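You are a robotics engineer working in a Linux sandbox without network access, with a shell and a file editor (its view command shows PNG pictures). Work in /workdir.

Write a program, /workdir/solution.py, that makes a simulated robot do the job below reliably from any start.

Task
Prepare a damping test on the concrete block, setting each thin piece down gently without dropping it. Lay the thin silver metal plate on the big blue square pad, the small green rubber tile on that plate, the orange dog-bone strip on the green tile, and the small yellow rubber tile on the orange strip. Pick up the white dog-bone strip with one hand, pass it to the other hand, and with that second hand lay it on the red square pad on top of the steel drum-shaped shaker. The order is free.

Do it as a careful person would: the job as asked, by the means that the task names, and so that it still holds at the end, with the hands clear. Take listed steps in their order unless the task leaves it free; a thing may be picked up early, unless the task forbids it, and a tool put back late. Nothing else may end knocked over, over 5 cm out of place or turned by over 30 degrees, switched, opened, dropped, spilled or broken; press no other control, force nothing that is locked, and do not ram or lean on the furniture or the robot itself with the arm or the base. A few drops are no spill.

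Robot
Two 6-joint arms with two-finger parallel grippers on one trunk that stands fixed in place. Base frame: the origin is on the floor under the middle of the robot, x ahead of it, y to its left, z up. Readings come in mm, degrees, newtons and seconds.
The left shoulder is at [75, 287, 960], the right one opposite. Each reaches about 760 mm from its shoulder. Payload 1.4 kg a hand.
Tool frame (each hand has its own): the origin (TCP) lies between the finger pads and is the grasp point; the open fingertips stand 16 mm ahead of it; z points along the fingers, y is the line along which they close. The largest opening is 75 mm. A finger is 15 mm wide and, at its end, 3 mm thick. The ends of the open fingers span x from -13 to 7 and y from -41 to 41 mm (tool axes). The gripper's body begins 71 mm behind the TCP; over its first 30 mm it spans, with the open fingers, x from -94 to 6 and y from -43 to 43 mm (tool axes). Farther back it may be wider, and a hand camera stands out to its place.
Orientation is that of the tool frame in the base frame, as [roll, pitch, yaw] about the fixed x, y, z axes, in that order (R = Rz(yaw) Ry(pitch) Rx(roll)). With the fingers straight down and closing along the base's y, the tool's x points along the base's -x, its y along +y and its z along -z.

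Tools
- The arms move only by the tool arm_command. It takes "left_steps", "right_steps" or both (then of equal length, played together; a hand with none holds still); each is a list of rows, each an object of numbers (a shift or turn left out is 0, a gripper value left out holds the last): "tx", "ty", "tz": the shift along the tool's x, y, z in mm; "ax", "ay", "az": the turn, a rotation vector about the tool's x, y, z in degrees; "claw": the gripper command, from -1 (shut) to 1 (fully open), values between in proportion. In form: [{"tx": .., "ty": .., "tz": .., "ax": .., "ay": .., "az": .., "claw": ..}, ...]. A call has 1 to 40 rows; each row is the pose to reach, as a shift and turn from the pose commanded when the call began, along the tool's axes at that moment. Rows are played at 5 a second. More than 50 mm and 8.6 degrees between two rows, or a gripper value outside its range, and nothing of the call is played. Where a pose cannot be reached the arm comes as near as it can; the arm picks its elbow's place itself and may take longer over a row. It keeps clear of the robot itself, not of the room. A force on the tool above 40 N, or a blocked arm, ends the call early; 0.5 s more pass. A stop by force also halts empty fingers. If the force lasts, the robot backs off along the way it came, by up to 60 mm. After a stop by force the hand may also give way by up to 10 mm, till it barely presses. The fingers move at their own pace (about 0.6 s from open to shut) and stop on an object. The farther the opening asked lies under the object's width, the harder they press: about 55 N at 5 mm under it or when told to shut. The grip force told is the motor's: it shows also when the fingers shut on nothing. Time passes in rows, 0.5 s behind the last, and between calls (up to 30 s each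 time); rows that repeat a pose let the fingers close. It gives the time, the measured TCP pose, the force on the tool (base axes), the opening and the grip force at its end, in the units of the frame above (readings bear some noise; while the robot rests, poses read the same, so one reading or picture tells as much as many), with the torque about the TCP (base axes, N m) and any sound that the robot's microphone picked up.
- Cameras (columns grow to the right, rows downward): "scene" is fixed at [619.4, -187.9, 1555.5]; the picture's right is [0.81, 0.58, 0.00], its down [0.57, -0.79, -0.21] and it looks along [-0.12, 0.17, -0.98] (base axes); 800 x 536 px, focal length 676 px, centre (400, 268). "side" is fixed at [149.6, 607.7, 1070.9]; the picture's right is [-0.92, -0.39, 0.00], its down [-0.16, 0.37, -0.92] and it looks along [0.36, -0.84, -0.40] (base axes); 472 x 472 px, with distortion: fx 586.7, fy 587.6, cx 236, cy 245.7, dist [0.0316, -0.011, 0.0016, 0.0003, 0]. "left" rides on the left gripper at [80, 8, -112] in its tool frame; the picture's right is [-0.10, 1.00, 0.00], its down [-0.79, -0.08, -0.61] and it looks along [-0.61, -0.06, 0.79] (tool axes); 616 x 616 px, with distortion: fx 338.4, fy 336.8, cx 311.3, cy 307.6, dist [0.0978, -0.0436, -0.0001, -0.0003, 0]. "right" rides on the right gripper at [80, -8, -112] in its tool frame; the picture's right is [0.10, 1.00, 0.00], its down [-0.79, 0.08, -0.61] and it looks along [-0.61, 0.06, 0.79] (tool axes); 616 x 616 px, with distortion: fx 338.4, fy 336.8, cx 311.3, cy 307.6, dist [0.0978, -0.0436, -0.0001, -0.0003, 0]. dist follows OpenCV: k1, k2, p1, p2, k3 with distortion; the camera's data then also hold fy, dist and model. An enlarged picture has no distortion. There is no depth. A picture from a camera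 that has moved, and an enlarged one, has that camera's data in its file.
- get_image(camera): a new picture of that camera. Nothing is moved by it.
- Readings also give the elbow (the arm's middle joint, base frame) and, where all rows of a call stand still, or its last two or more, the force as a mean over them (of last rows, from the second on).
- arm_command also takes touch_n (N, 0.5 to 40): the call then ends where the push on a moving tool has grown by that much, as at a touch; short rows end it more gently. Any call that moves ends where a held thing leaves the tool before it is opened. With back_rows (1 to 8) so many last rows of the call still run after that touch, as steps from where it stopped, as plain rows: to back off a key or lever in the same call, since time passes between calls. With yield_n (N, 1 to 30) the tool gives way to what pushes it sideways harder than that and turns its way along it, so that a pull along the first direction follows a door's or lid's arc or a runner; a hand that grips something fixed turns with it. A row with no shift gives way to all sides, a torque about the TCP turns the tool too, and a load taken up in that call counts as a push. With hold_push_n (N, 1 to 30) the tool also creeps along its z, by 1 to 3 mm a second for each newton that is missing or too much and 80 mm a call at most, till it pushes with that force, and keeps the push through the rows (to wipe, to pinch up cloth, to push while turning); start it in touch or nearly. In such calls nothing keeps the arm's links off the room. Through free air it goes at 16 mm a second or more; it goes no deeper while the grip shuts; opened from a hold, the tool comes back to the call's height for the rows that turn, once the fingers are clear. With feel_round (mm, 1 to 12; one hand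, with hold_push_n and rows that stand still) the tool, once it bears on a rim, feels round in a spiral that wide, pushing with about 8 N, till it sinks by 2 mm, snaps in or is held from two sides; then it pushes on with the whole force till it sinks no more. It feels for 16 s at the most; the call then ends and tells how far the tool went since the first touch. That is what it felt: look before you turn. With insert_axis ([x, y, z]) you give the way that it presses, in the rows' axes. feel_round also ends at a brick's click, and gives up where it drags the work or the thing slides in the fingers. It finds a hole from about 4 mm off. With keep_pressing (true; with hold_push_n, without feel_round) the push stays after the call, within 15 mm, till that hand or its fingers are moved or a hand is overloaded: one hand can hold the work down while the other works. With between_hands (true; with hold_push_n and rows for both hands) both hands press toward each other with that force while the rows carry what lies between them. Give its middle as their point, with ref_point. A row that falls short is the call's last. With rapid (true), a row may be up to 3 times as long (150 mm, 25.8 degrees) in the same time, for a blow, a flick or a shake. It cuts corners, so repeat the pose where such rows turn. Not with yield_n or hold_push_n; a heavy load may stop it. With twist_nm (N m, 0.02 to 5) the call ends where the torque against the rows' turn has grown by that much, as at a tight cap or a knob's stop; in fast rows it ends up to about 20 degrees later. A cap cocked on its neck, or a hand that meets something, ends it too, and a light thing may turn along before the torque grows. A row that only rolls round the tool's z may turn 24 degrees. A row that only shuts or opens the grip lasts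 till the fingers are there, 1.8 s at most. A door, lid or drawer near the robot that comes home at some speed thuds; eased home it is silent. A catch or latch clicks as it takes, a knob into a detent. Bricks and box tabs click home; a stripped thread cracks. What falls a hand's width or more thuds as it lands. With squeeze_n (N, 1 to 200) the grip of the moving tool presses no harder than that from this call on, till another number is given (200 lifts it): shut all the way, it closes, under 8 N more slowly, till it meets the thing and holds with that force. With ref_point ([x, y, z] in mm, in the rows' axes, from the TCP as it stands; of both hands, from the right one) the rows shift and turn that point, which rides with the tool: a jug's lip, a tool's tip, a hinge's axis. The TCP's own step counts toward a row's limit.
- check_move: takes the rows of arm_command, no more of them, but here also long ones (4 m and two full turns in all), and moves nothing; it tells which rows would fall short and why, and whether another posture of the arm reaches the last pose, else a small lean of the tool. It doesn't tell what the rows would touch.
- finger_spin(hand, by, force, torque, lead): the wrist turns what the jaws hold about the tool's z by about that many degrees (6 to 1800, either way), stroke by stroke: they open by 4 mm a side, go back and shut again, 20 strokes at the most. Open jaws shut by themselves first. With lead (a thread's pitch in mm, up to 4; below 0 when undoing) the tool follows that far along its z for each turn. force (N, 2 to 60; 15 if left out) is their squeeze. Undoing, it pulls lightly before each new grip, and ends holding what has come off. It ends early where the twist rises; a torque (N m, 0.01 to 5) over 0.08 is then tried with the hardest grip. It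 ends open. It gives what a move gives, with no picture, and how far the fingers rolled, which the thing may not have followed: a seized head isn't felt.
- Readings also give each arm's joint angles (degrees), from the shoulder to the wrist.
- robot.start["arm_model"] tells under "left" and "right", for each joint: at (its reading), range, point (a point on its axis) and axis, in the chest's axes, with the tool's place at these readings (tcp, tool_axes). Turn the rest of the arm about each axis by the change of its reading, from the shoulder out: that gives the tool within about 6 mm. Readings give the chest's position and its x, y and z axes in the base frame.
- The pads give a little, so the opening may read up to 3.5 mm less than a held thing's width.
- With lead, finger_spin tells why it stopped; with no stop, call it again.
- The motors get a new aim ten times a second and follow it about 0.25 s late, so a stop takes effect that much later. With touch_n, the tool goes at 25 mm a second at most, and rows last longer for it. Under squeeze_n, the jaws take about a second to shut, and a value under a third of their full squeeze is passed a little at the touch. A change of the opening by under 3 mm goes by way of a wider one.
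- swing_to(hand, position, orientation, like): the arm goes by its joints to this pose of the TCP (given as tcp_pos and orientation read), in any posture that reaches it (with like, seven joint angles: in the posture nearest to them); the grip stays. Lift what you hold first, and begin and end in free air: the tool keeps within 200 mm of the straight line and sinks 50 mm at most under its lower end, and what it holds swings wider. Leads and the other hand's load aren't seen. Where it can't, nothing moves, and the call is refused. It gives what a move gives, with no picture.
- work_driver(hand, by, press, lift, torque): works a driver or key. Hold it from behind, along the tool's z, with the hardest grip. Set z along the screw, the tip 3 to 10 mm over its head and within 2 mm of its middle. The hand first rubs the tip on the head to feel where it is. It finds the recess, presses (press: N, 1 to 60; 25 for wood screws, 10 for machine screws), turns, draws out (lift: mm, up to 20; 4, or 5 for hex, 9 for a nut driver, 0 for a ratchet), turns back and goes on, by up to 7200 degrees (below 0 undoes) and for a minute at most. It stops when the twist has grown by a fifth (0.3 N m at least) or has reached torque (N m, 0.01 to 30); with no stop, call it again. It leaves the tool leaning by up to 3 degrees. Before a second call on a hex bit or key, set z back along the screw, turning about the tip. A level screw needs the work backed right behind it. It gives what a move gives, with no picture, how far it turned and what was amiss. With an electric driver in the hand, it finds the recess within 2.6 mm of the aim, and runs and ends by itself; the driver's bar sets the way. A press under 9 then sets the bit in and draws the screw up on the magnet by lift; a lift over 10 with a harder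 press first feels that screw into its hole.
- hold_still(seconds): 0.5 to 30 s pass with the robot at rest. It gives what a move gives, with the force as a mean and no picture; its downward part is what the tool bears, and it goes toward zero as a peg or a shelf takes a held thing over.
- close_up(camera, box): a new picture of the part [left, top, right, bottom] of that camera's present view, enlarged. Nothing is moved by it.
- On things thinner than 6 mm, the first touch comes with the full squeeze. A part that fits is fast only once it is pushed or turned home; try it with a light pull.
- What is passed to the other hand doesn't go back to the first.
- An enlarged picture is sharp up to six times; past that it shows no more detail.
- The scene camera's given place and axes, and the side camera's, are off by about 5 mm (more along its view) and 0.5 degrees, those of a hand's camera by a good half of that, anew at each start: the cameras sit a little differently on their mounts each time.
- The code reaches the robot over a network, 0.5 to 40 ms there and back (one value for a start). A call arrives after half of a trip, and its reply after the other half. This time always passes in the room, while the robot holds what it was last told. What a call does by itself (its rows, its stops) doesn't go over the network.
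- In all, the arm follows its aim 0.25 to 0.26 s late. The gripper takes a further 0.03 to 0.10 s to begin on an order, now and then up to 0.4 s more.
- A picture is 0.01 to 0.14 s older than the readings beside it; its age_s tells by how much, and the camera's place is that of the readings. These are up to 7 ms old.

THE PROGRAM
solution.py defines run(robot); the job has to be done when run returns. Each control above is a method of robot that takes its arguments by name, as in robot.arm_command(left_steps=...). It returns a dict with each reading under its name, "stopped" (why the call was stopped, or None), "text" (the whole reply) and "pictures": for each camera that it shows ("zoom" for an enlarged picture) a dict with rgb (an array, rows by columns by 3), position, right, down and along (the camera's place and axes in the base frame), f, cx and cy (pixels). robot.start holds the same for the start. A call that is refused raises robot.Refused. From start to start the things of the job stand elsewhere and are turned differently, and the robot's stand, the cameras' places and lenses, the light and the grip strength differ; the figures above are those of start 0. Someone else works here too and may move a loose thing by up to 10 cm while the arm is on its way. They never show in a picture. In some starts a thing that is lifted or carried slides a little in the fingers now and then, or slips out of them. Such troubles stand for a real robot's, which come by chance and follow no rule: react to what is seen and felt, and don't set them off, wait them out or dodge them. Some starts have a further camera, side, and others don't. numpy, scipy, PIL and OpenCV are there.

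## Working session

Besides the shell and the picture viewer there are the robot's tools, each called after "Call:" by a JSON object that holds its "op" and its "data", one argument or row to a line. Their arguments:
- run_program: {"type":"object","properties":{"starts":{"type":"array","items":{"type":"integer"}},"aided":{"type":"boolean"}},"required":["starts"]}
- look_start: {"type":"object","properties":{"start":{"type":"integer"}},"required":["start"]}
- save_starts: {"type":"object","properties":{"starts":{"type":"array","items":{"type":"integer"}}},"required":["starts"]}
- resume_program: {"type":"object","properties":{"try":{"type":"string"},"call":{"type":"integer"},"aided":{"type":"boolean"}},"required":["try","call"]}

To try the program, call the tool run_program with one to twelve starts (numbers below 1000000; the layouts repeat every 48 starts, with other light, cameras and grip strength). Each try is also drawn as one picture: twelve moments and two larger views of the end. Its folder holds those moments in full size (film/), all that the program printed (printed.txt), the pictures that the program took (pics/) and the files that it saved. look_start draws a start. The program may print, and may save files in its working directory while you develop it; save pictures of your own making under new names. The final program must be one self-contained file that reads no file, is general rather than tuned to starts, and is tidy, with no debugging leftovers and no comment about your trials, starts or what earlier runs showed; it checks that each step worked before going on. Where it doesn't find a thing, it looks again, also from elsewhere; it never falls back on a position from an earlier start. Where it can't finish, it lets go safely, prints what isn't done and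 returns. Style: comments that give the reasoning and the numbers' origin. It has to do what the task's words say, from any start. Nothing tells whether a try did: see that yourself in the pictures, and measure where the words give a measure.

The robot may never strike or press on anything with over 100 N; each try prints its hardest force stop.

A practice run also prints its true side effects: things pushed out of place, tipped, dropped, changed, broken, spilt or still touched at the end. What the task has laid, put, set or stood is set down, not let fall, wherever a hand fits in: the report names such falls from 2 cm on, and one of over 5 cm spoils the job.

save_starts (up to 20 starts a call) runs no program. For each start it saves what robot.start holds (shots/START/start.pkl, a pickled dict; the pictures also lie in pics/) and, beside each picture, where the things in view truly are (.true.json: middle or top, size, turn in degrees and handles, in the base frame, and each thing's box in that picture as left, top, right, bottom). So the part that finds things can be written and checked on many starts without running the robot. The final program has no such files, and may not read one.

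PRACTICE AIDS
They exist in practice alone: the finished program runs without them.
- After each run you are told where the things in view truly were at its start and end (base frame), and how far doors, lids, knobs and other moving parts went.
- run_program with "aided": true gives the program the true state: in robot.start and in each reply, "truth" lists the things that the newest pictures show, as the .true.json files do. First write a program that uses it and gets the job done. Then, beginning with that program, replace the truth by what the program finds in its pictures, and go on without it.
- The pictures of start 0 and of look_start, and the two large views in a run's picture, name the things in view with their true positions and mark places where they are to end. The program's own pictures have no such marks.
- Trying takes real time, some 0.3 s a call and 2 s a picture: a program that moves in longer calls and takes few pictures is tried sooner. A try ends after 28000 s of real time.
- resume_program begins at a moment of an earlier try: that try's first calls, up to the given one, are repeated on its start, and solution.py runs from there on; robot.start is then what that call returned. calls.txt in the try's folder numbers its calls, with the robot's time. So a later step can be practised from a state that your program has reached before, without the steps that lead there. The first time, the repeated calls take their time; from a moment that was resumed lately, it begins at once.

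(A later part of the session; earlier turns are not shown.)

```bash
cd /workdir && wc -l src/*.py exp/debug.py && cat src/p1_model.py
```

```text
   215 src/p1_model.py
   432 src/p2_plan.py
   497 src/p3_vision.py
   201 src/p5_arm.py
   181 src/p6_watch.py
   396 src/p7_job.py
   100 exp/debug.py
  2022 total
import copy
import itertools

import cv2
import numpy as np
from scipy import fft
from scipy.linalg import block_diag
from scipy.spatial import ConvexHull
from scipy.spatial.transform import Rotation

# ----------------------------------------------------------------------------
# Poses (4 x 4 matrices, mm; angles in degrees unless named otherwise)
# ----------------------------------------------------------------------------
inv = np.linalg.inv
norm = np.linalg.norm


def pose(p=(0, 0, 0), R=None):
    p = np.asarray(p, float)
    lead = p.shape[:-1] if R is None else np.broadcast_shapes(p.shape[:-1], np.shape(R)[:-2])
    M = np.zeros(lead + (4, 4))
    M[..., :3, :3] = np.eye(3) if R is None else R
    M[..., :3, 3] = p
    M[..., 3, 3] = 1
    return M


def turn(axis, angle):
    """Rotation about the x (0), y (1) or z (2) axis; the angle may be an array."""
    a = np.radians(angle)
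    i, j = (axis + 1) % 3, (axis + 2) % 3
    M = np.zeros(np.shape(a) + (4, 4))
    M[..., axis, axis] = M[..., 3, 3] = 1
    M[..., i, i] = M[..., j, j] = np.cos(a)
    M[..., j, i] = np.sin(a)
    M[..., i, j] = -np.sin(a)
    return M


def flat(x, y, z, yaw):
    return pose((x, y, z)) @ turn(2, yaw)


def yaw_of(M):
    return np.degrees(np.arctan2(M[..., 1, 0], M[..., 0, 0]))


def wrap(a, period=360):
    return (a + period / 2) % period - period / 2


def ramp(x, low, high):
    return np.clip((x - low) / (high - low), 0, 1)


def apply(M, points):
    return np.asarray(points, float) @ np.swapaxes(M[..., :3, :3], -1, -2) + \
        (M[..., None, :3, 3] if M.ndim > 2 else M[:3, 3])


def twist(v):
    """Pose from a shift (mm) and a rotation vector (degrees)."""
    v = np.asarray(v, float)
    return pose(v[..., :3], Rotation.from_rotvec(v[..., 3:], degrees=True).as_matrix())


def untwist(M):
    return np.concatenate([M[..., :3, 3], Rotation.from_matrix(M[..., :3, :3]).as_rotvec(degrees=True)], -1)


def raised(M, dz):
    return pose((0, 0, dz)) @ M


# ----------------------------------------------------------------------------
# The arms. Lengths are those of robot.start["arm_model"], turned to the zero
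# posture. Joints here: azimuth, shoulder, elbow, wrist pitch, wrist yaw, roll.
# ----------------------------------------------------------------------------
YAW_AXIS = {"left": (60, 300, 960), "right": (60, -300, 960)}
UPPER, FORE, WRIST, HAND = 264.0, (245.0, 60.0), 74.0, (166.3, 44.0)
Q_MIN = np.array([-140, -88, 2, -88, -88, -118.0])
Q_MAX = np.array([140, 118, 175, 88, 88, 118.0])
STRAIGHT = np.degrees(np.arctan2(FORE[1], FORE[0]))  # the elbow's angle at full reach
FLANGE_TO_TCP = pose((HAND[0], 0, -HAND[1])) @ turn(1, 90)


class Chain:
    """An arm's geometry. Its error is an offset of each joint from its reading, and a shift of the whole."""

    def __init__(self, side, error=None):
        self.side, self.error = side, np.zeros(9) if error is None else error

    def frames(self, q):
        """Shoulder, elbow, wrist pitch, wrist yaw and tool frames for joints q (..., 6)."""
        q = q + self.error[:6]
        shoulder = pose(YAW_AXIS[self.side] + self.error[6:]) @ turn(2, q[..., 0]) @ pose((20, 0, 0)) @ turn(1, q[..., 1])
        elbow = shoulder @ pose((0, 0, UPPER)) @ turn(1, q[..., 2] - 90)
        pitch = elbow @ pose((FORE[0], 0, FORE[1])) @ turn(1, q[..., 3])
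        yaw = pitch @ pose((WRIST, 0, 0)) @ turn(2, q[..., 4])
        return shoulder, elbow, pitch, yaw, yaw @ turn(0, q[..., 5]) @ FLANGE_TO_TCP

    def forward(self, q):
        return self.frames(q)[-1]

    def inverse(self, tool):
        """Elbow-up joints for tool poses (..., 4, 4). Out of reach gives a straight elbow."""
        F = tool @ inv(FLANGE_TO_TCP)
        p = F[..., :3, 3] - YAW_AXIS[self.side] - self.error[6:]
        azimuth = np.degrees(np.arctan2(p[..., 1], p[..., 0]))
        R = turn(2, -azimuth) @ F
        pitch = np.arctan2(-R[..., 2, 0], R[..., 0, 0])
        pitch = np.where(pitch < -np.pi / 2, pitch + 2 * np.pi, pitch)
        yaw = np.degrees(np.arcsin(np.clip(R[..., 1, 0], -1, 1)))
        roll = turn(2, -yaw) @ turn(1, -np.degrees(pitch)) @ R
        roll = np.degrees(np.arctan2(roll[..., 2, 1], roll[..., 1, 1]))
        r = np.hypot(p[..., 0], p[..., 1]) - 20 - WRIST * np.cos(pitch)
        z = p[..., 2] + WRIST * np.sin(pitch)
        fore = np.hypot(*FORE)
        bend = np.arccos(np.clip((r * r + z * z - UPPER ** 2 - fore ** 2) / (2 * UPPER * fore), -1, 1))
        shoulder = np.degrees(np.arctan2(r, z) - np.arctan2(fore * np.sin(bend), UPPER + fore * np.cos(bend)))
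        elbow = np.degrees(bend) + STRAIGHT
        q = np.stack([azimuth, shoulder, elbow, np.degrees(pitch) - shoulder - elbow + 90, yaw, roll], -1)
        return q - self.error[:6]

    def room(self, q):
        """Degrees left to the nearest joint limit. Near full reach the arm is restless and hard to
        steer, so each millimetre short of that counts like a degree."""
        bend = np.maximum(q[..., 2] + min(self.error[2], 0) - STRAIGHT, 0)
        short = (UPPER + np.hypot(*FORE)) * (1 - np.cos(np.radians(bend / 2)))
        return np.minimum(np.minimum(q - Q_MIN, Q_MAX - q).min(-1), short - 0.5)

    def spheres(self, q, opening, load=None):
        """Centres (..., n, 3) and radii: the fingers first, and the load (spheres in tool axes) last."""
        F = self.frames(q)
        parts = [(F[4], finger_spheres(opening)), (F[4], PALM), (F[2], LINKS[2]), (F[1], LINKS[1]), (F[0], LINKS[0])]
        if load is not None:
            parts.append((F[4], load))
        return np.concatenate([apply(M, s[:, :3]) for M, s in parts], -2), np.concatenate([s[:, 3] for _, s in parts])


def beads(a, b, radius, n):
    return np.c_[np.linspace(a, b, n), np.full(n, radius)]


# The robot as spheres (x, y, z, radius), measured in side views of the arm.
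# A finger is a wedge: its outline in the tool's x and z, 3 mm thick at the tip
# and 24 mm at the root.
FINGER_OUTLINE = np.array([(7, 16), (-4, 16), (-15, 4), (-30, -13), (-52, -31), (-94, -52), (-94, -71), (7, -71)], float)
TIP = np.array([7.0, 0.0, 16.0])  # the fingers' lowest corner whenever the hand leans forward
FINGER_POINTS = np.array([(6, 15), (-3, 15), (5, 7), (-10, 7), (4, -2), (-18, -2), (3, -13), (-12, -13), (-27, -14),
                          (1, -27), (-20, -25), (-38, -26), (-1, -42), (-27, -42), (-50, -37), (-63, -44), (-75, -50),
                          (-86, -58), (-3, -60), (-30, -60), (-60, -60)], float)
PALM = np.vstack([beads((x, -36, -82), (x, 36, -82), 11, 6) for x in (-84, -64, -44, -24, -4)] +
                 [beads((-44, 0, -110), (-44, 0, -170), 30, 4), beads((-15, 0, -121), (65, 0, -121), 9, 7),
                  [(86, 0, -120, 21), (-80, 0, -110, 18)]])
LINKS = (beads((0, 0, 0), (0, 0, UPPER), 42, 6),
         np.vstack([beads((30, 0, 45), (FORE[0], 0, FORE[1]), 38, 7)]),
         np.vstack([[(0, 0, 0, 44), (30, 0, 35, 36)], beads((WRIST, 0, 40), (WRIST, 0, 60), 35, 2)]))


def finger_spheres(opening):
    half = (3 + (16 - FINGER_POINTS[:, 1]) * 21 / 73) / 2
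    return np.vstack([np.c_[FINGER_POINTS[:, 0], s * (opening / 2 + half), FINGER_POINTS[:, 1], half] for s in (-1, 1)])


N_FINGER = 2 * len(FINGER_POINTS)
N_HAND = N_FINGER + len(PALM) + len(LINKS[2])


class Solid:
    """An upright box (three half sizes) or cylinder (radius, half height)."""

    def __init__(self, place, half):
        self.place, self.half = place, np.array(half, float)
        self.top = place[2, 3] + half[-1]

    def moved(self, M):
        return Solid(M @ self.place, self.half)

    def distance(self, points):
        p = np.abs((points - self.place[:3, 3]) @ self.place[:3, :3])
        if len(self.half) == 2:
            p = np.stack([np.hypot(p[..., 0], p[..., 1]), p[..., 2]], -1)
        d = p - self.half
        return np.sqrt((np.maximum(d, 0) ** 2).sum(-1)) + np.minimum(d.max(-1), 0)


def box(x, y, z, yaw=0.0):
    ranges = np.array([x, y, z], float)
    return Solid(turn(2, yaw) @ pose(ranges.mean(1)), (ranges[:, 1] - ranges[:, 0]) / 2)


def drum(radius, z):
    return Solid(pose((0, 0, np.mean(z))), (radius, (z[1] - z[0]) / 2))


TRUNK = [box((-65, 172), (-422, 422), (830, 893)), drum(75, (0, 830)), drum(60, (893, 1500))]

# ----------------------------------------------------------------------------
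# The fixed rig in the bench frame: origin on the floor under the shaker's
# axis, x along its side plates away from the controls, y to the left. Sizes
# were measured in top views of the rig. Where the rig stands is found anew.
# ----------------------------------------------------------------------------
BLOCK_TOP, BOARD_TOP, TABLE_TOP = 550.0, 572.0, 886.0
BLOCK = box((-253, 283), (-546, 292), (0, BLOCK_TOP), -1.9)
BOARD = box((-135, 135), (-172.5, 172.5), (BLOCK_TOP, BOARD_TOP))
SHAKER = [box((-108, 108), (118, 131), (BOARD_TOP, 875)), box((-108, 108), (-131, -118), (BOARD_TOP, 875)),
          box((-108, 108), (-131, 131), (BOARD_TOP, 586)), drum(107, (600, 864)), drum(36, (864, TABLE_TOP)),
          box((-13, 13), (-143, 143), (741, 767))]
BLOWER = box((170, 285), (10, 170), (BLOCK_TOP, 650), -1.9)
NEIGHBOURS = [BLOWER,
              box((-235, -5), (-535, -275), (BLOCK_TOP, 730), -1.9),   # sweep controller
              box((125, 185), (-440, -255), (BLOCK_TOP, 730), -1.9),   # sensor posts
              box((15, 290), (185, 1200), (945, 1010), -1.9),          # wing of the model aircraft
              box((-290, 300), (730, 1400), (0, 660), -1.9)]           # the second block and what stands on it
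```

```bash
cd /workdir && cat src/p2_plan.py
```

```text
# ----------------------------------------------------------------------------
# The pieces. A piece's frame sits in the middle of its underside, x along it.
# ----------------------------------------------------------------------------
SIZE = {"plate": (60, 30, 2), "blue": (70, 70, 20), "red": (70, 70, 20), "green": (44, 44, 16),
        "yellow": (44, 44, 16), "orange": (120, 24, 6), "white": (120, 24, 6)}
STRIPS = ("orange", "white")
TAB_FROM, NECK_TO, NECK_WIDTH = 36.0, 26.4, 8.0  # the dog-bone's outline, from its middle
GOAL = {"plate": "blue", "green": "plate", "orange": "green", "yellow": "orange", "white": "red"}
HOVER = 55.0  # height from which a piece is looked at and approached


def piece_solids(name, M):
    half = np.array(SIZE[name]) / 2
    if name not in STRIPS:
        return [Solid(M @ pose((0, 0, half[2])), half)]
    return [Solid(M @ pose((0, 0, 3)), (60, NECK_WIDTH / 2, 3))] + \
        [Solid(M @ pose((s * 45, 0, 3)), (15, 12, 3)) for s in (-1, 1)]


def piece_spheres(name, M):
    """The piece as small spheres, for a load in the hand."""
    x, y, z = np.array(SIZE[name]) / 2
    r = min(z, 5)
    points = [(a, b, z) for a in np.linspace(r - x, x - r, 5) for b in (r - y, y - r)]
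    return np.c_[apply(M, points), np.full(len(points), r)]


class World:
    """What is known to stand where, in the base frame."""

    def __init__(self, bench, pieces):
        self.bench, self.pieces = bench, dict(pieces)
        self.block, self.board = BLOCK.moved(bench), BOARD.moved(bench)
        self.rig = [s.moved(bench) for s in SHAKER + NEIGHBOURS]

    def changed(self, **pieces):
        return World(self.bench, {n: M for n, M in {**self.pieces, **pieces}.items() if M is not None})

    def top(self, name):
        return self.pieces[name] @ pose((0, 0, SIZE[name][2]))

    def upon(self, name):
        """The pieces that lie on this one."""
        solid = piece_solids(name, self.pieces[name])[0]
        return [n for n, M in self.pieces.items() if abs(M[2, 3] - solid.top) < 1 and solid.distance(M[:3, 3]) < 12]

    def ground(self, point):
        """Where a thing let go at a point would land, leaving other pieces aside."""
        tops = [s.top for s in [self.board] + self.rig[:len(SHAKER)] if s.top < point[2] + 5
                and s.distance(np.r_[point[:2], s.top - 1]) < 0]
        return np.r_[point[:2], max(tops, default=BLOCK_TOP)]

    def gaps(self, arm, q, opening, load=None, skip=(), other=None):
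        """Least distances for joints q (n, 6): of the arm from the rig, the trunk and the other arm
        (spheres); of fingers and load from low things; of the rest of the hand from low things
        and the block; of fingers and load from the block."""
        C, r = arm.spheres(q, opening, load)
        C = C.astype(np.float32)
        fine = np.arange(len(r)) < N_FINGER
        if load is not None:
            fine[-len(load):] = True

        def nearest(solids):
            d = np.full(C.shape[:2], 99.0)
            for s in solids:
                # Nothing of an arm lies more than 130 mm from one of these few spheres.
                rows = s.distance(C[:, N_FINGER + 14::9]).min(1) < 230
                if rows.any():
                    d[rows] = np.minimum(d[rows], s.distance(C[rows]) - r)
            return d

        rig = nearest(self.rig).min(1)
        rig = np.minimum(rig, nearest(TRUNK)[:, :N_HAND + len(LINKS[1])].min(1))
        if other is not None:
            rig = np.minimum(rig, sphere_gap((C, r), other))
        low = nearest([self.board] + [s for n, M in self.pieces.items() if n not in skip for s in piece_solids(n, M)])
        block = nearest([self.block])
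        return rig, low[:, fine].min(1), np.minimum(low, block)[:, ~fine].min(1), block[:, fine].min(1)


def sphere_gap(a, b):
    (A, ra), (B, rb) = a, b
    A, B = A.astype(np.float32), B.astype(np.float32)
    d2 = (A * A).sum(-1)[..., :, None] + (B * B).sum(-1)[..., None, :] - 2 * A @ np.swapaxes(B, -1, -2)
    return (np.sqrt(np.maximum(d2, 0)) - (ra[:, None] + rb).astype(np.float32)).min((-1, -2))


# ----------------------------------------------------------------------------
# Grasps. A margin of 1 is ample: 15 mm from the rig, 5 mm between a finger and
# a low thing, 10 mm under the camera and 12 degrees to every joint limit. The
# camera puts the fingertips within about 2 mm and the hand within 1 degree.
# ----------------------------------------------------------------------------
def margin(world, arm, tool, opening, load=None, skip=(), rises=(0, 20, HOVER)):
    """Margin of tool poses (n, 4, 4) and of the way straight up from them."""
    worst = np.ones(len(tool))
    for dz in rises:
        q = arm.inverse(raised(tool, dz))
        worst = np.minimum(worst, arm.room(q) / 12)
        live = worst > 0
        if live.any():
            rig, fine, body, _ = world.gaps(arm, q[live], opening, load, skip)
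            worst[live] = np.minimum.reduce([worst[live], rig / 15, fine / 5, body / 10])
    return worst


def grip_pose(heading, along, height, tilt, lean=0.0, skew=0.0):
    """Tool pose in a piece's frame. The fingers close across the heading, their tips `along` it from
    the middle and `height` over the underside; the hand tilts forward, leans sideways, and is skewed."""
    along, height, tilt = np.broadcast_arrays(along, height, tilt)
    height = height + 5 * np.abs(np.sin(np.radians(tilt)))  # the tip is 10 mm long
    return turn(2, heading) @ pose(np.stack([along, 0 * along, height], -1)) @ turn(2, skew) @ turn(0, lean) \
        @ turn(1, 180 - tilt) @ pose((-2, 0, -16))


class Grasp:
    """One way to hold a piece. A leaning or skewed hand turns the piece square as it shuts."""

    def __init__(self, name, heading, along, tilt, lean=0.0, skew=0.0):
        self.name, self.heading, self.along, self.tilt, self.lean, self.skew = name, heading, along, tilt, lean, skew
        self.width = SIZE[name][1 if heading % 180 == 0 else 0]
        if name in STRIPS and abs(along) < NECK_TO:
            self.width = NECK_WIDTH
        self.opening = min(self.width + 13, 75)
        # Thin pieces are taken with the tips on the block, tiles with the tips well above their underside.
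        self.height = 4.0 if SIZE[name][2] > 10 else 0.0
        self.cost = abs(lean) / 70 + abs(skew) / 100 + 0.25 * (self.width > 50)
        if name == "plate":
            self.cost += abs(tilt) / 150  # upright tips bear on the 2 mm edge with their whole length
        else:
            # A hand that leans well back leaves room for the other hand on the white strip.
            self.cost += abs(tilt - (30 if name == "white" else 15)) / 400
        if name in STRIPS:
            self.cost += 0.04 * (abs(along) > 50)
        else:
            self.cost += abs(along) / 100

    def key(self):
        return self.along, self.tilt, self.heading % 180 if self.name == "plate" else 0

    def lift(self):
        """How far the middle between the tips rises when the lower tip of a leaning hand is on the block."""
        return (self.opening / 2 + 3) * abs(np.sin(np.radians(self.lean)))

    def tool(self):
        return grip_pose(self.heading, self.along, self.height + self.lift(), self.tilt, self.lean, self.skew)

    def hold(self, reached=None):
        """The piece in tool axes once it is held; by the plan, or by the tool pose that was reached."""
        square = grip_pose(self.heading, self.along, self.height, self.tilt)
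        miss = np.zeros(3) if reached is None else apply(inv(square) @ reached, TIP) - TIP
        return inv(square @ pose(miss * (1, 0, 1)))


def grasp_choices(name):
    tilts = np.arange(-20, 61, 5.0)
    if name not in STRIPS:
        return [Grasp(name, h, a, t, 0, k) for h in (0, 90, 180, 270) for a in (0, -7, 7) for t in tilts
                for k in (0, -10, 10)]
    # A lean of 16 degrees on the neck, or 8 on a tab, leaves the upper finger 3 of the 6 mm to bear on.
    return [Grasp(name, h, a, t, lean, k) for h in (0, 180) for a in (-53, -47, -16, -8, 0, 8, 16, 47, 53)
            for t in tilts for lean in ((0, -8, 8, -16, 16) if abs(a) < NECK_TO else (0, -8, 8))
            for k in (0, -10, 10, -20, 20)]


def ranked_picks(world, name, arm, shunned=()):
    """The best pick for each way of holding the piece, as (score, grasp), best first."""
    grasps = [g for g in grasp_choices(name) if (arm.side, g.heading) + g.key() not in shunned]
    H, A, Z, T, L, K, cost, opening = np.array([(g.heading, g.along, g.height + g.lift(), g.tilt, g.lean, g.skew,
                                                 g.cost, g.opening) for g in grasps]).T
    tools = world.pieces[name] @ grip_pose(H, A, Z, T, L, K)
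    score = np.minimum(arm.room(arm.inverse(tools)) / 12, 1) - cost
    best = {}
    order = [i for i in np.argsort(-score) if score[i] > -0.3]
    for start in range(0, len(order), 300):
        chunk = np.array([i for i in order[start:start + 300] if score[i] > best.get(grasps[i].key(), (-9,))[0]], int)
        if best and score[order[start]] < max(s for s, _ in best.values()) - 0.35:
            break
        for w in np.unique(opening[chunk]):
            ids = chunk[opening[chunk] == w]
            for i, m in zip(ids, margin(world, arm, tools[ids], w, skip=(name,))):
                if m > 0.15 and m - cost[i] > best.get(grasps[i].key(), (-9,))[0]:
                    best[grasps[i].key()] = (m - cost[i], grasps[i])
    return sorted(best.values(), key=lambda e: -e[0])


def ranked_lays(world, name, arm, hold, width, spot):
    """Ways to lay a held piece on a spot, as (score, pose of the piece), best first."""
    yaws = np.arange(0, 360, 10.0)
    # A strip may lie a little short of the red pad's middle where the arm reaches no farther.
    shorts = (0, 8, 16, 22) if name == "white" and spot[2, 3] > TABLE_TOP else (0,)
    lays = []
    for short in shorts:
        places = pose(spot[:3, 3]) @ turn(2, yaws) @ pose((short * np.sign(inv(hold)[0, 3]), 0, 0))
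        tools = places @ inv(hold)
        under = [n for n, M in world.pieces.items() if norm(M[:2, 3] - spot[:2, 3]) < 25 and M[2, 3] < spot[2, 3]]
        m = margin(world, arm, tools, width + 10, piece_spheres(name, hold), skip=[name] + under)
        m -= short / 80 + np.abs(arm.inverse(tools)[:, 5]) / 1500
        if name == "white" and "red" in under:  # a finger close beside the pad would push it as it opens
            tips = apply(tools, finger_spheres(width + 10)[::len(FINGER_POINTS), :3])
            m -= 0.15 * ramp(piece_solids("red", world.pieces["red"])[0].distance(tips).min(1), 8, 3)
        if name == "yellow":  # a camera that looks along the strip tells best whether the tile is over its neck
            m *= 1 - 0.25 * np.abs(tools[:, :3, 1] @ spot[:3, 0])
        lays += [(s, M) for s, M in zip(m, places) if s > 0]
        if lays and max(s for s, _ in lays) > 0.8:
            break
    return sorted(lays, key=lambda e: -e[0])


def plan_move(world, arms, name, shunned=()):
    """Best (score, arm, grasp) to take a piece to its goal with one hand, or None."""
    best = None
    picks = [(s, arm, g) for arm in arms for s, g in ranked_picks(world, name, arm, shunned)]
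    for score, arm, g in sorted(picks, key=lambda e: -e[0]):
        if best and score <= best[0]:
            break
        lays = ranked_lays(world, name, arm, g.hold(), g.width, world.top(GOAL[name]))
        if lays:
            score -= 1 - lays[0][0]
            if not best or score > best[0]:
                best = (score, arm, g)
    return best


def free_lay(world, arm, name, hold, width):
    """Pose in which a held piece can be put down on a free part of the block, or None."""
    x, y = (a.ravel() for a in np.meshgrid(np.arange(-210, 150, 20.0), np.arange(-260, 261, 20.0)))
    points = apply(world.bench, np.c_[x, y, np.full(len(x), BLOCK_TOP)])
    things = world.rig + [world.board] + [s for n, M in world.pieces.items() for s in piece_solids(n, M)]
    free = np.min([s.distance(points) for s in things], 0)
    free = np.minimum(free, 15 - Solid(world.block.place, world.block.half + (0, 0, 99)).distance(points))
    far = norm(points[:, :2] - YAW_AXIS[arm.side][:2], axis=1)
    best = 0, None
    for i in np.argsort(far - 4 * np.minimum(free, 75))[:25]:
        for score, M in ranked_lays(world, name, arm, hold, width, pose(points[i])):
            spheres = piece_spheres(name, M)[:, :3]
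            if score > best[0] and min(s.distance(spheres).min() for s in things) > 15:
                best = score, M
        if best[0] > 0.7:
            break
    return best[1]


# ----------------------------------------------------------------------------
# The handover
# ----------------------------------------------------------------------------
BACK_OFF = 45.0  # a hand comes to the strip, and leaves it, along its fingers from this far


def second_grasps(world, arm):
    """Ways of holding the white strip by a tab with which this hand can lay it on the red pad."""
    found = []
    for along in (-48, -54):
        for tilt in np.arange(20, 96, 5.0):
            g = Grasp("white", 0, along, tilt)
            lays = ranked_lays(world, "white", arm, g.hold(), g.width, world.top("red"))
            if lays:
                # Beyond a tilt of 40 degrees the hand's camera sees the strip nearly edge-on.
                found.append((lays[0][0] - g.cost - np.clip(tilt - 35, 0, 15) / 75, along, tilt))
    return found


def plan_handover(world, giver, taker, hold, width, seconds):
    """Best (score, pose of the strip, the taker's grasp) for a strip that the giver holds, or None."""
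    rest = np.array([0, 30, 90, 0, 0, 0.0])
    hand = N_FINGER + len(PALM)

    def hand_spheres(tool, opening):
        C, r = giver.spheres(rest, opening)
        return apply(tool @ inv(giver.forward(rest)), C[:hand]), r[:hand]

    pairs = []
    for score, along, tilt in seconds:
        for heading in (0, 180):
            g = Grasp("white", heading, along, tilt)
            gap = min(sphere_gap(hand_spheres(inv(hold), width + 16), hand_spheres(g.tool() @ pose((0, 0, -d)), 44))
                      for d in (0, BACK_OFF / 2))
            pairs.append((score - max(0, 1 - gap / 18), g))
    # The strip is passed over the block and low, so that it comes to no harm should it slip.
    X, Y, Z, W = [a.ravel() for a in np.meshgrid(np.arange(250, 600, 30.0), np.arange(-270, 271, 30.0),
                                                 (625.0, 665.0, 720.0, 800.0), np.arange(0, 360, 15.0))]
    places = pose(np.c_[X, Y, Z]) @ turn(2, W)
    inside = -Solid(world.block.place, world.block.half + (0, 0, 2000)).distance(places[:, :3, 3])
    cost = (Z - 625) / 700 + 0.3 * np.clip(1 - inside / 50, 0, 1.5) + np.clip(-inside, 0, 400) / 2000
    room = np.minimum(giver.room(giver.inverse(places @ inv(hold))) / 15, 1)
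    best = None
    for pair_score, g in sorted(pairs, key=lambda e: -e[0])[:6]:
        if best and pair_score <= best[0] or pair_score < -0.3:
            break
        bound = np.minimum(room, taker.room(taker.inverse(places @ g.tool())) / 15)
        order = [i for i in np.argsort(cost - bound)[:900] if bound[i] > 0.3]
        for start in range(0, len(order), 100):
            ids = np.array(order[start:start + 100])
            if best and pair_score + bound[ids[0]] - 1 - cost[ids[0]] <= best[0]:
                break
            m, bodies = bound[ids], []
            for arm, tool, w in ((giver, inv(hold), width + 16), (taker, g.tool(), 44)):
                for d in (BACK_OFF, 0):
                    q = arm.inverse(places[ids] @ tool @ pose((0, 0, -d)))
                    m = np.minimum.reduce([m, arm.room(q) / 15] + [x / 22 for x in world.gaps(arm, q, w, skip=("white",))])
                bodies.append(arm.spheres(q, w))
            for a, b in (bodies, bodies[::-1]):
                m = np.minimum(m, sphere_gap((a[0][:, hand:], a[1][hand:]), b) / 25)
            i = np.argmax(m - cost[ids])
            if m[i] > 0.3 and (not best or pair_score + m[i] - 1 - cost[ids[i]] > best[0]):
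                best = (pair_score + m[i] - 1 - cost[ids[i]], places[ids[i]], g)
    return best


def plan_white(world, arms, shunned=()):
    """Best (score, giver, grasp) for the white strip, or None."""
    best = None
    for giver, taker in (arms, arms[::-1]):
        picks = [(s - 0.3 * (g.along > -TAB_FROM), g) for s, g in ranked_picks(world, "white", giver, shunned)]
        seconds = second_grasps(world, taker) if picks else []
        for score, g in sorted(picks, key=lambda e: -e[0])[:8] if seconds else []:
            if best and score + max(seconds)[0] - 1 <= best[0] + 0.05:
                break
            handover = plan_handover(world, giver, taker, g.hold(), g.width, seconds)
            if handover and (not best or score + handover[0] - 1 > best[0]):
                best = (score + handover[0] - 1, giver, g)
    return best


# ----------------------------------------------------------------------------
# Paths: straight legs in (x, y, z, heading, lean, tilt), so a load stays level
# ----------------------------------------------------------------------------
def to_coordinates(arm, tool):
    heading, lean, pitch = Rotation.from_matrix(tool[:3, :3]).as_euler("ZXY", degrees=True)
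    azimuth = arm.inverse(tool)[0]
    return np.r_[tool[:3, 3], azimuth + wrap(heading - azimuth), lean, wrap(180 - pitch)]


def from_coordinates(c):
    return pose(c[..., :3]) @ turn(2, c[..., 3]) @ turn(0, c[..., 4]) @ turn(1, 180 - c[..., 5])


def path_length(c):
    step = np.diff(c, axis=-2)
    return np.maximum(norm(step[..., :3], axis=-1), 4 * norm(step[..., 3:], axis=-1))


def plan_path(world, arm, start, goal, opening, load=None, skip=(), other=None):
    """Corners of a path between two tool poses and its least gap. It keeps 30 mm from everything
    where it can, and otherwise hardly less than its two ends do."""
    a, b = to_coordinates(arm, start), to_coordinates(arm, goal)
    n = int(np.clip(path_length(np.array([a, b]))[0] / 35, 4, 10))
    t = np.linspace(0, 1, n + 1)[:, None]

    def gaps_along(corners):
        c = np.concatenate([corners[:, i, None] * (1 - t) + corners[:, i + 1, None] * t for i in range(3)], 1)
        q = arm.inverse(from_coordinates(c.reshape(-1, 6)))
        gap = np.stack(world.gaps(arm, q, opening, load, skip, other) + (arm.room(q) * 4,))
        return gap.reshape(5, len(corners), -1), c

    best = np.linspace(a, b, 4)
    ends = gaps_along(best[None])[0][:, :, [0, -1], None]
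    rng = np.random.default_rng(0)
    for spread in (0, 1, 1, 1, .6, .6, .3, .3, .15, 1.5, 1, .5, .3, .15):
        corners = np.repeat(best[None], 1 if spread == 0 else 30, 0)
        shared = rng.normal(size=(len(corners) - 1, 1, 6))
        corners[1:, 1:3] += spread * (shared + 0.7 * rng.normal(size=(len(corners) - 1, 2, 6))) * (50, 50, 45, 12, 2, 7)
        gap, c = gaps_along(corners)
        way = np.c_[np.zeros(len(c)), np.cumsum(path_length(c), 1)]
        wanted = np.minimum(30, np.minimum(ends[:, :, 0] + 0.15 * way, ends[:, :, 1] + 0.15 * (way[:, -1:] - way)) - 2)
        short = np.maximum(wanted - gap, 0).max(0)
        # A load is kept over the block, where it comes to no harm should it slip.
        astray = (load is not None) * world.block.distance(c[..., :3] * (1, 1, 0) + (0, 0, 100)).clip(0).mean(1)
        i = np.argmin(way[:, -1] + 25 * short.max(1) + 60 * short.mean(1) + 6 * astray)
        best, least = corners[i], gap[:4, i].min()
        if short[i].max() < (4 if spread != .15 else 12):
            break
    return best, least


# ----------------------------------------------------------------------------
# Places to look from, and to wait at
# ----------------------------------------------------------------------------
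EYE = np.array([80.0, 0.0, -112.0])  # the hand camera, in tool axes; it looks 37.6 degrees towards -x


def off_centre(tool, point):
    """Degrees between a point and the middle of the free part of the hand's picture, above the fingertips."""
    ray = apply(inv(tool), [point])[:, 0] - EYE
    return np.degrees(np.arccos(ray @ turn(1, -19)[:3, 2] / norm(ray, axis=-1)))


def clearance(world, arm, tools, opening, load=None, skip=()):
    """Least gap at each tool pose; 4 mm stand for a degree to a joint's limit."""
    q = arm.inverse(tools)
    gap = arm.room(q) * 4
    live = gap > 0
    if live.any():
        gap[live] = np.minimum.reduce((gap[live],) + world.gaps(arm, q[live], opening, load, skip))
    return gap


def standoff(world, arm, tool, point, opening, load=None, wanted=35.0):
    """A pose above `tool` that shows a point and is safe while the arm's error is not yet measured there."""
    back, aside, up, tilt = (a.ravel() for a in np.meshgrid((0, 30, 60, 100), (-60, -30, 0, 30, 60), (40, 55, 80, 120), (0, 15)))
    c = to_coordinates(arm, tool)
    shift = np.c_[-back, aside, up] @ turn(2, c[3])[:3, :3].T
    tools = from_coordinates(c + np.c_[shift, 0 * up, 0 * up, -tilt])
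    cost = np.maximum(wanted - clearance(world, arm, tools, opening, load), 0) \
        + norm(shift, axis=1) / 12 + tilt / 4 + np.maximum(off_centre(tools, point) - 10, 0)
    cost += 12 * (norm(tools[:, :3, 3] - arm.tool()[:3, 3], axis=1) < 25)  # a second look is taken from elsewhere
    return tools[np.argmin(cost)]


def vantage(world, arms, point):
    """(arm, tool pose) from which a hand camera has a clear view of the block round a point, or None."""
    heading, down, far = (a.ravel() for a in np.meshgrid(np.arange(0, 360, 15.0), (45, 57, 70), (260, 330, 400)))
    sight = (turn(2, heading) @ turn(1, down))[:, :3, 0]
    tools = pose(point - far[:, None] * sight) @ turn(2, heading) @ turn(1, 109 + down) @ pose(-EYE)
    line = point + (0, 0, 10) - np.linspace(0.1, 1, 12)[:, None, None] * far[:, None] * sight
    free = np.min([s.distance(line).min(0) for s in world.rig + TRUNK], 0)
    options = []
    for arm in arms:
        gap = clearance(world, arm, tools, 75)
        score = np.where((gap > 25) & (free > 3), np.minimum(gap, 45) + np.minimum(free, 40) / 2 + down / 5 - far / 25, -99)
        options.append((score.max(), arm, tools[score.argmax()]))
    score, arm, tool = max(options, key=lambda e: e[0])
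    return (arm, tool) if score > -99 else None


def resting_pose(world, arm):
    """High, near its own shoulder and turned away from the other arm."""
    outward = np.arange(-20, 51, 10.0)
    q = np.array([(a * (1 if arm.side == "left" else -1), 5, 95, 70, 0, 0) for a in outward])
    tools = arm.forward(q)
    return tools[np.argmax(np.minimum(world.gaps(arm, q, 75)[0], 70) - np.abs(outward - 20) / 2)]
```

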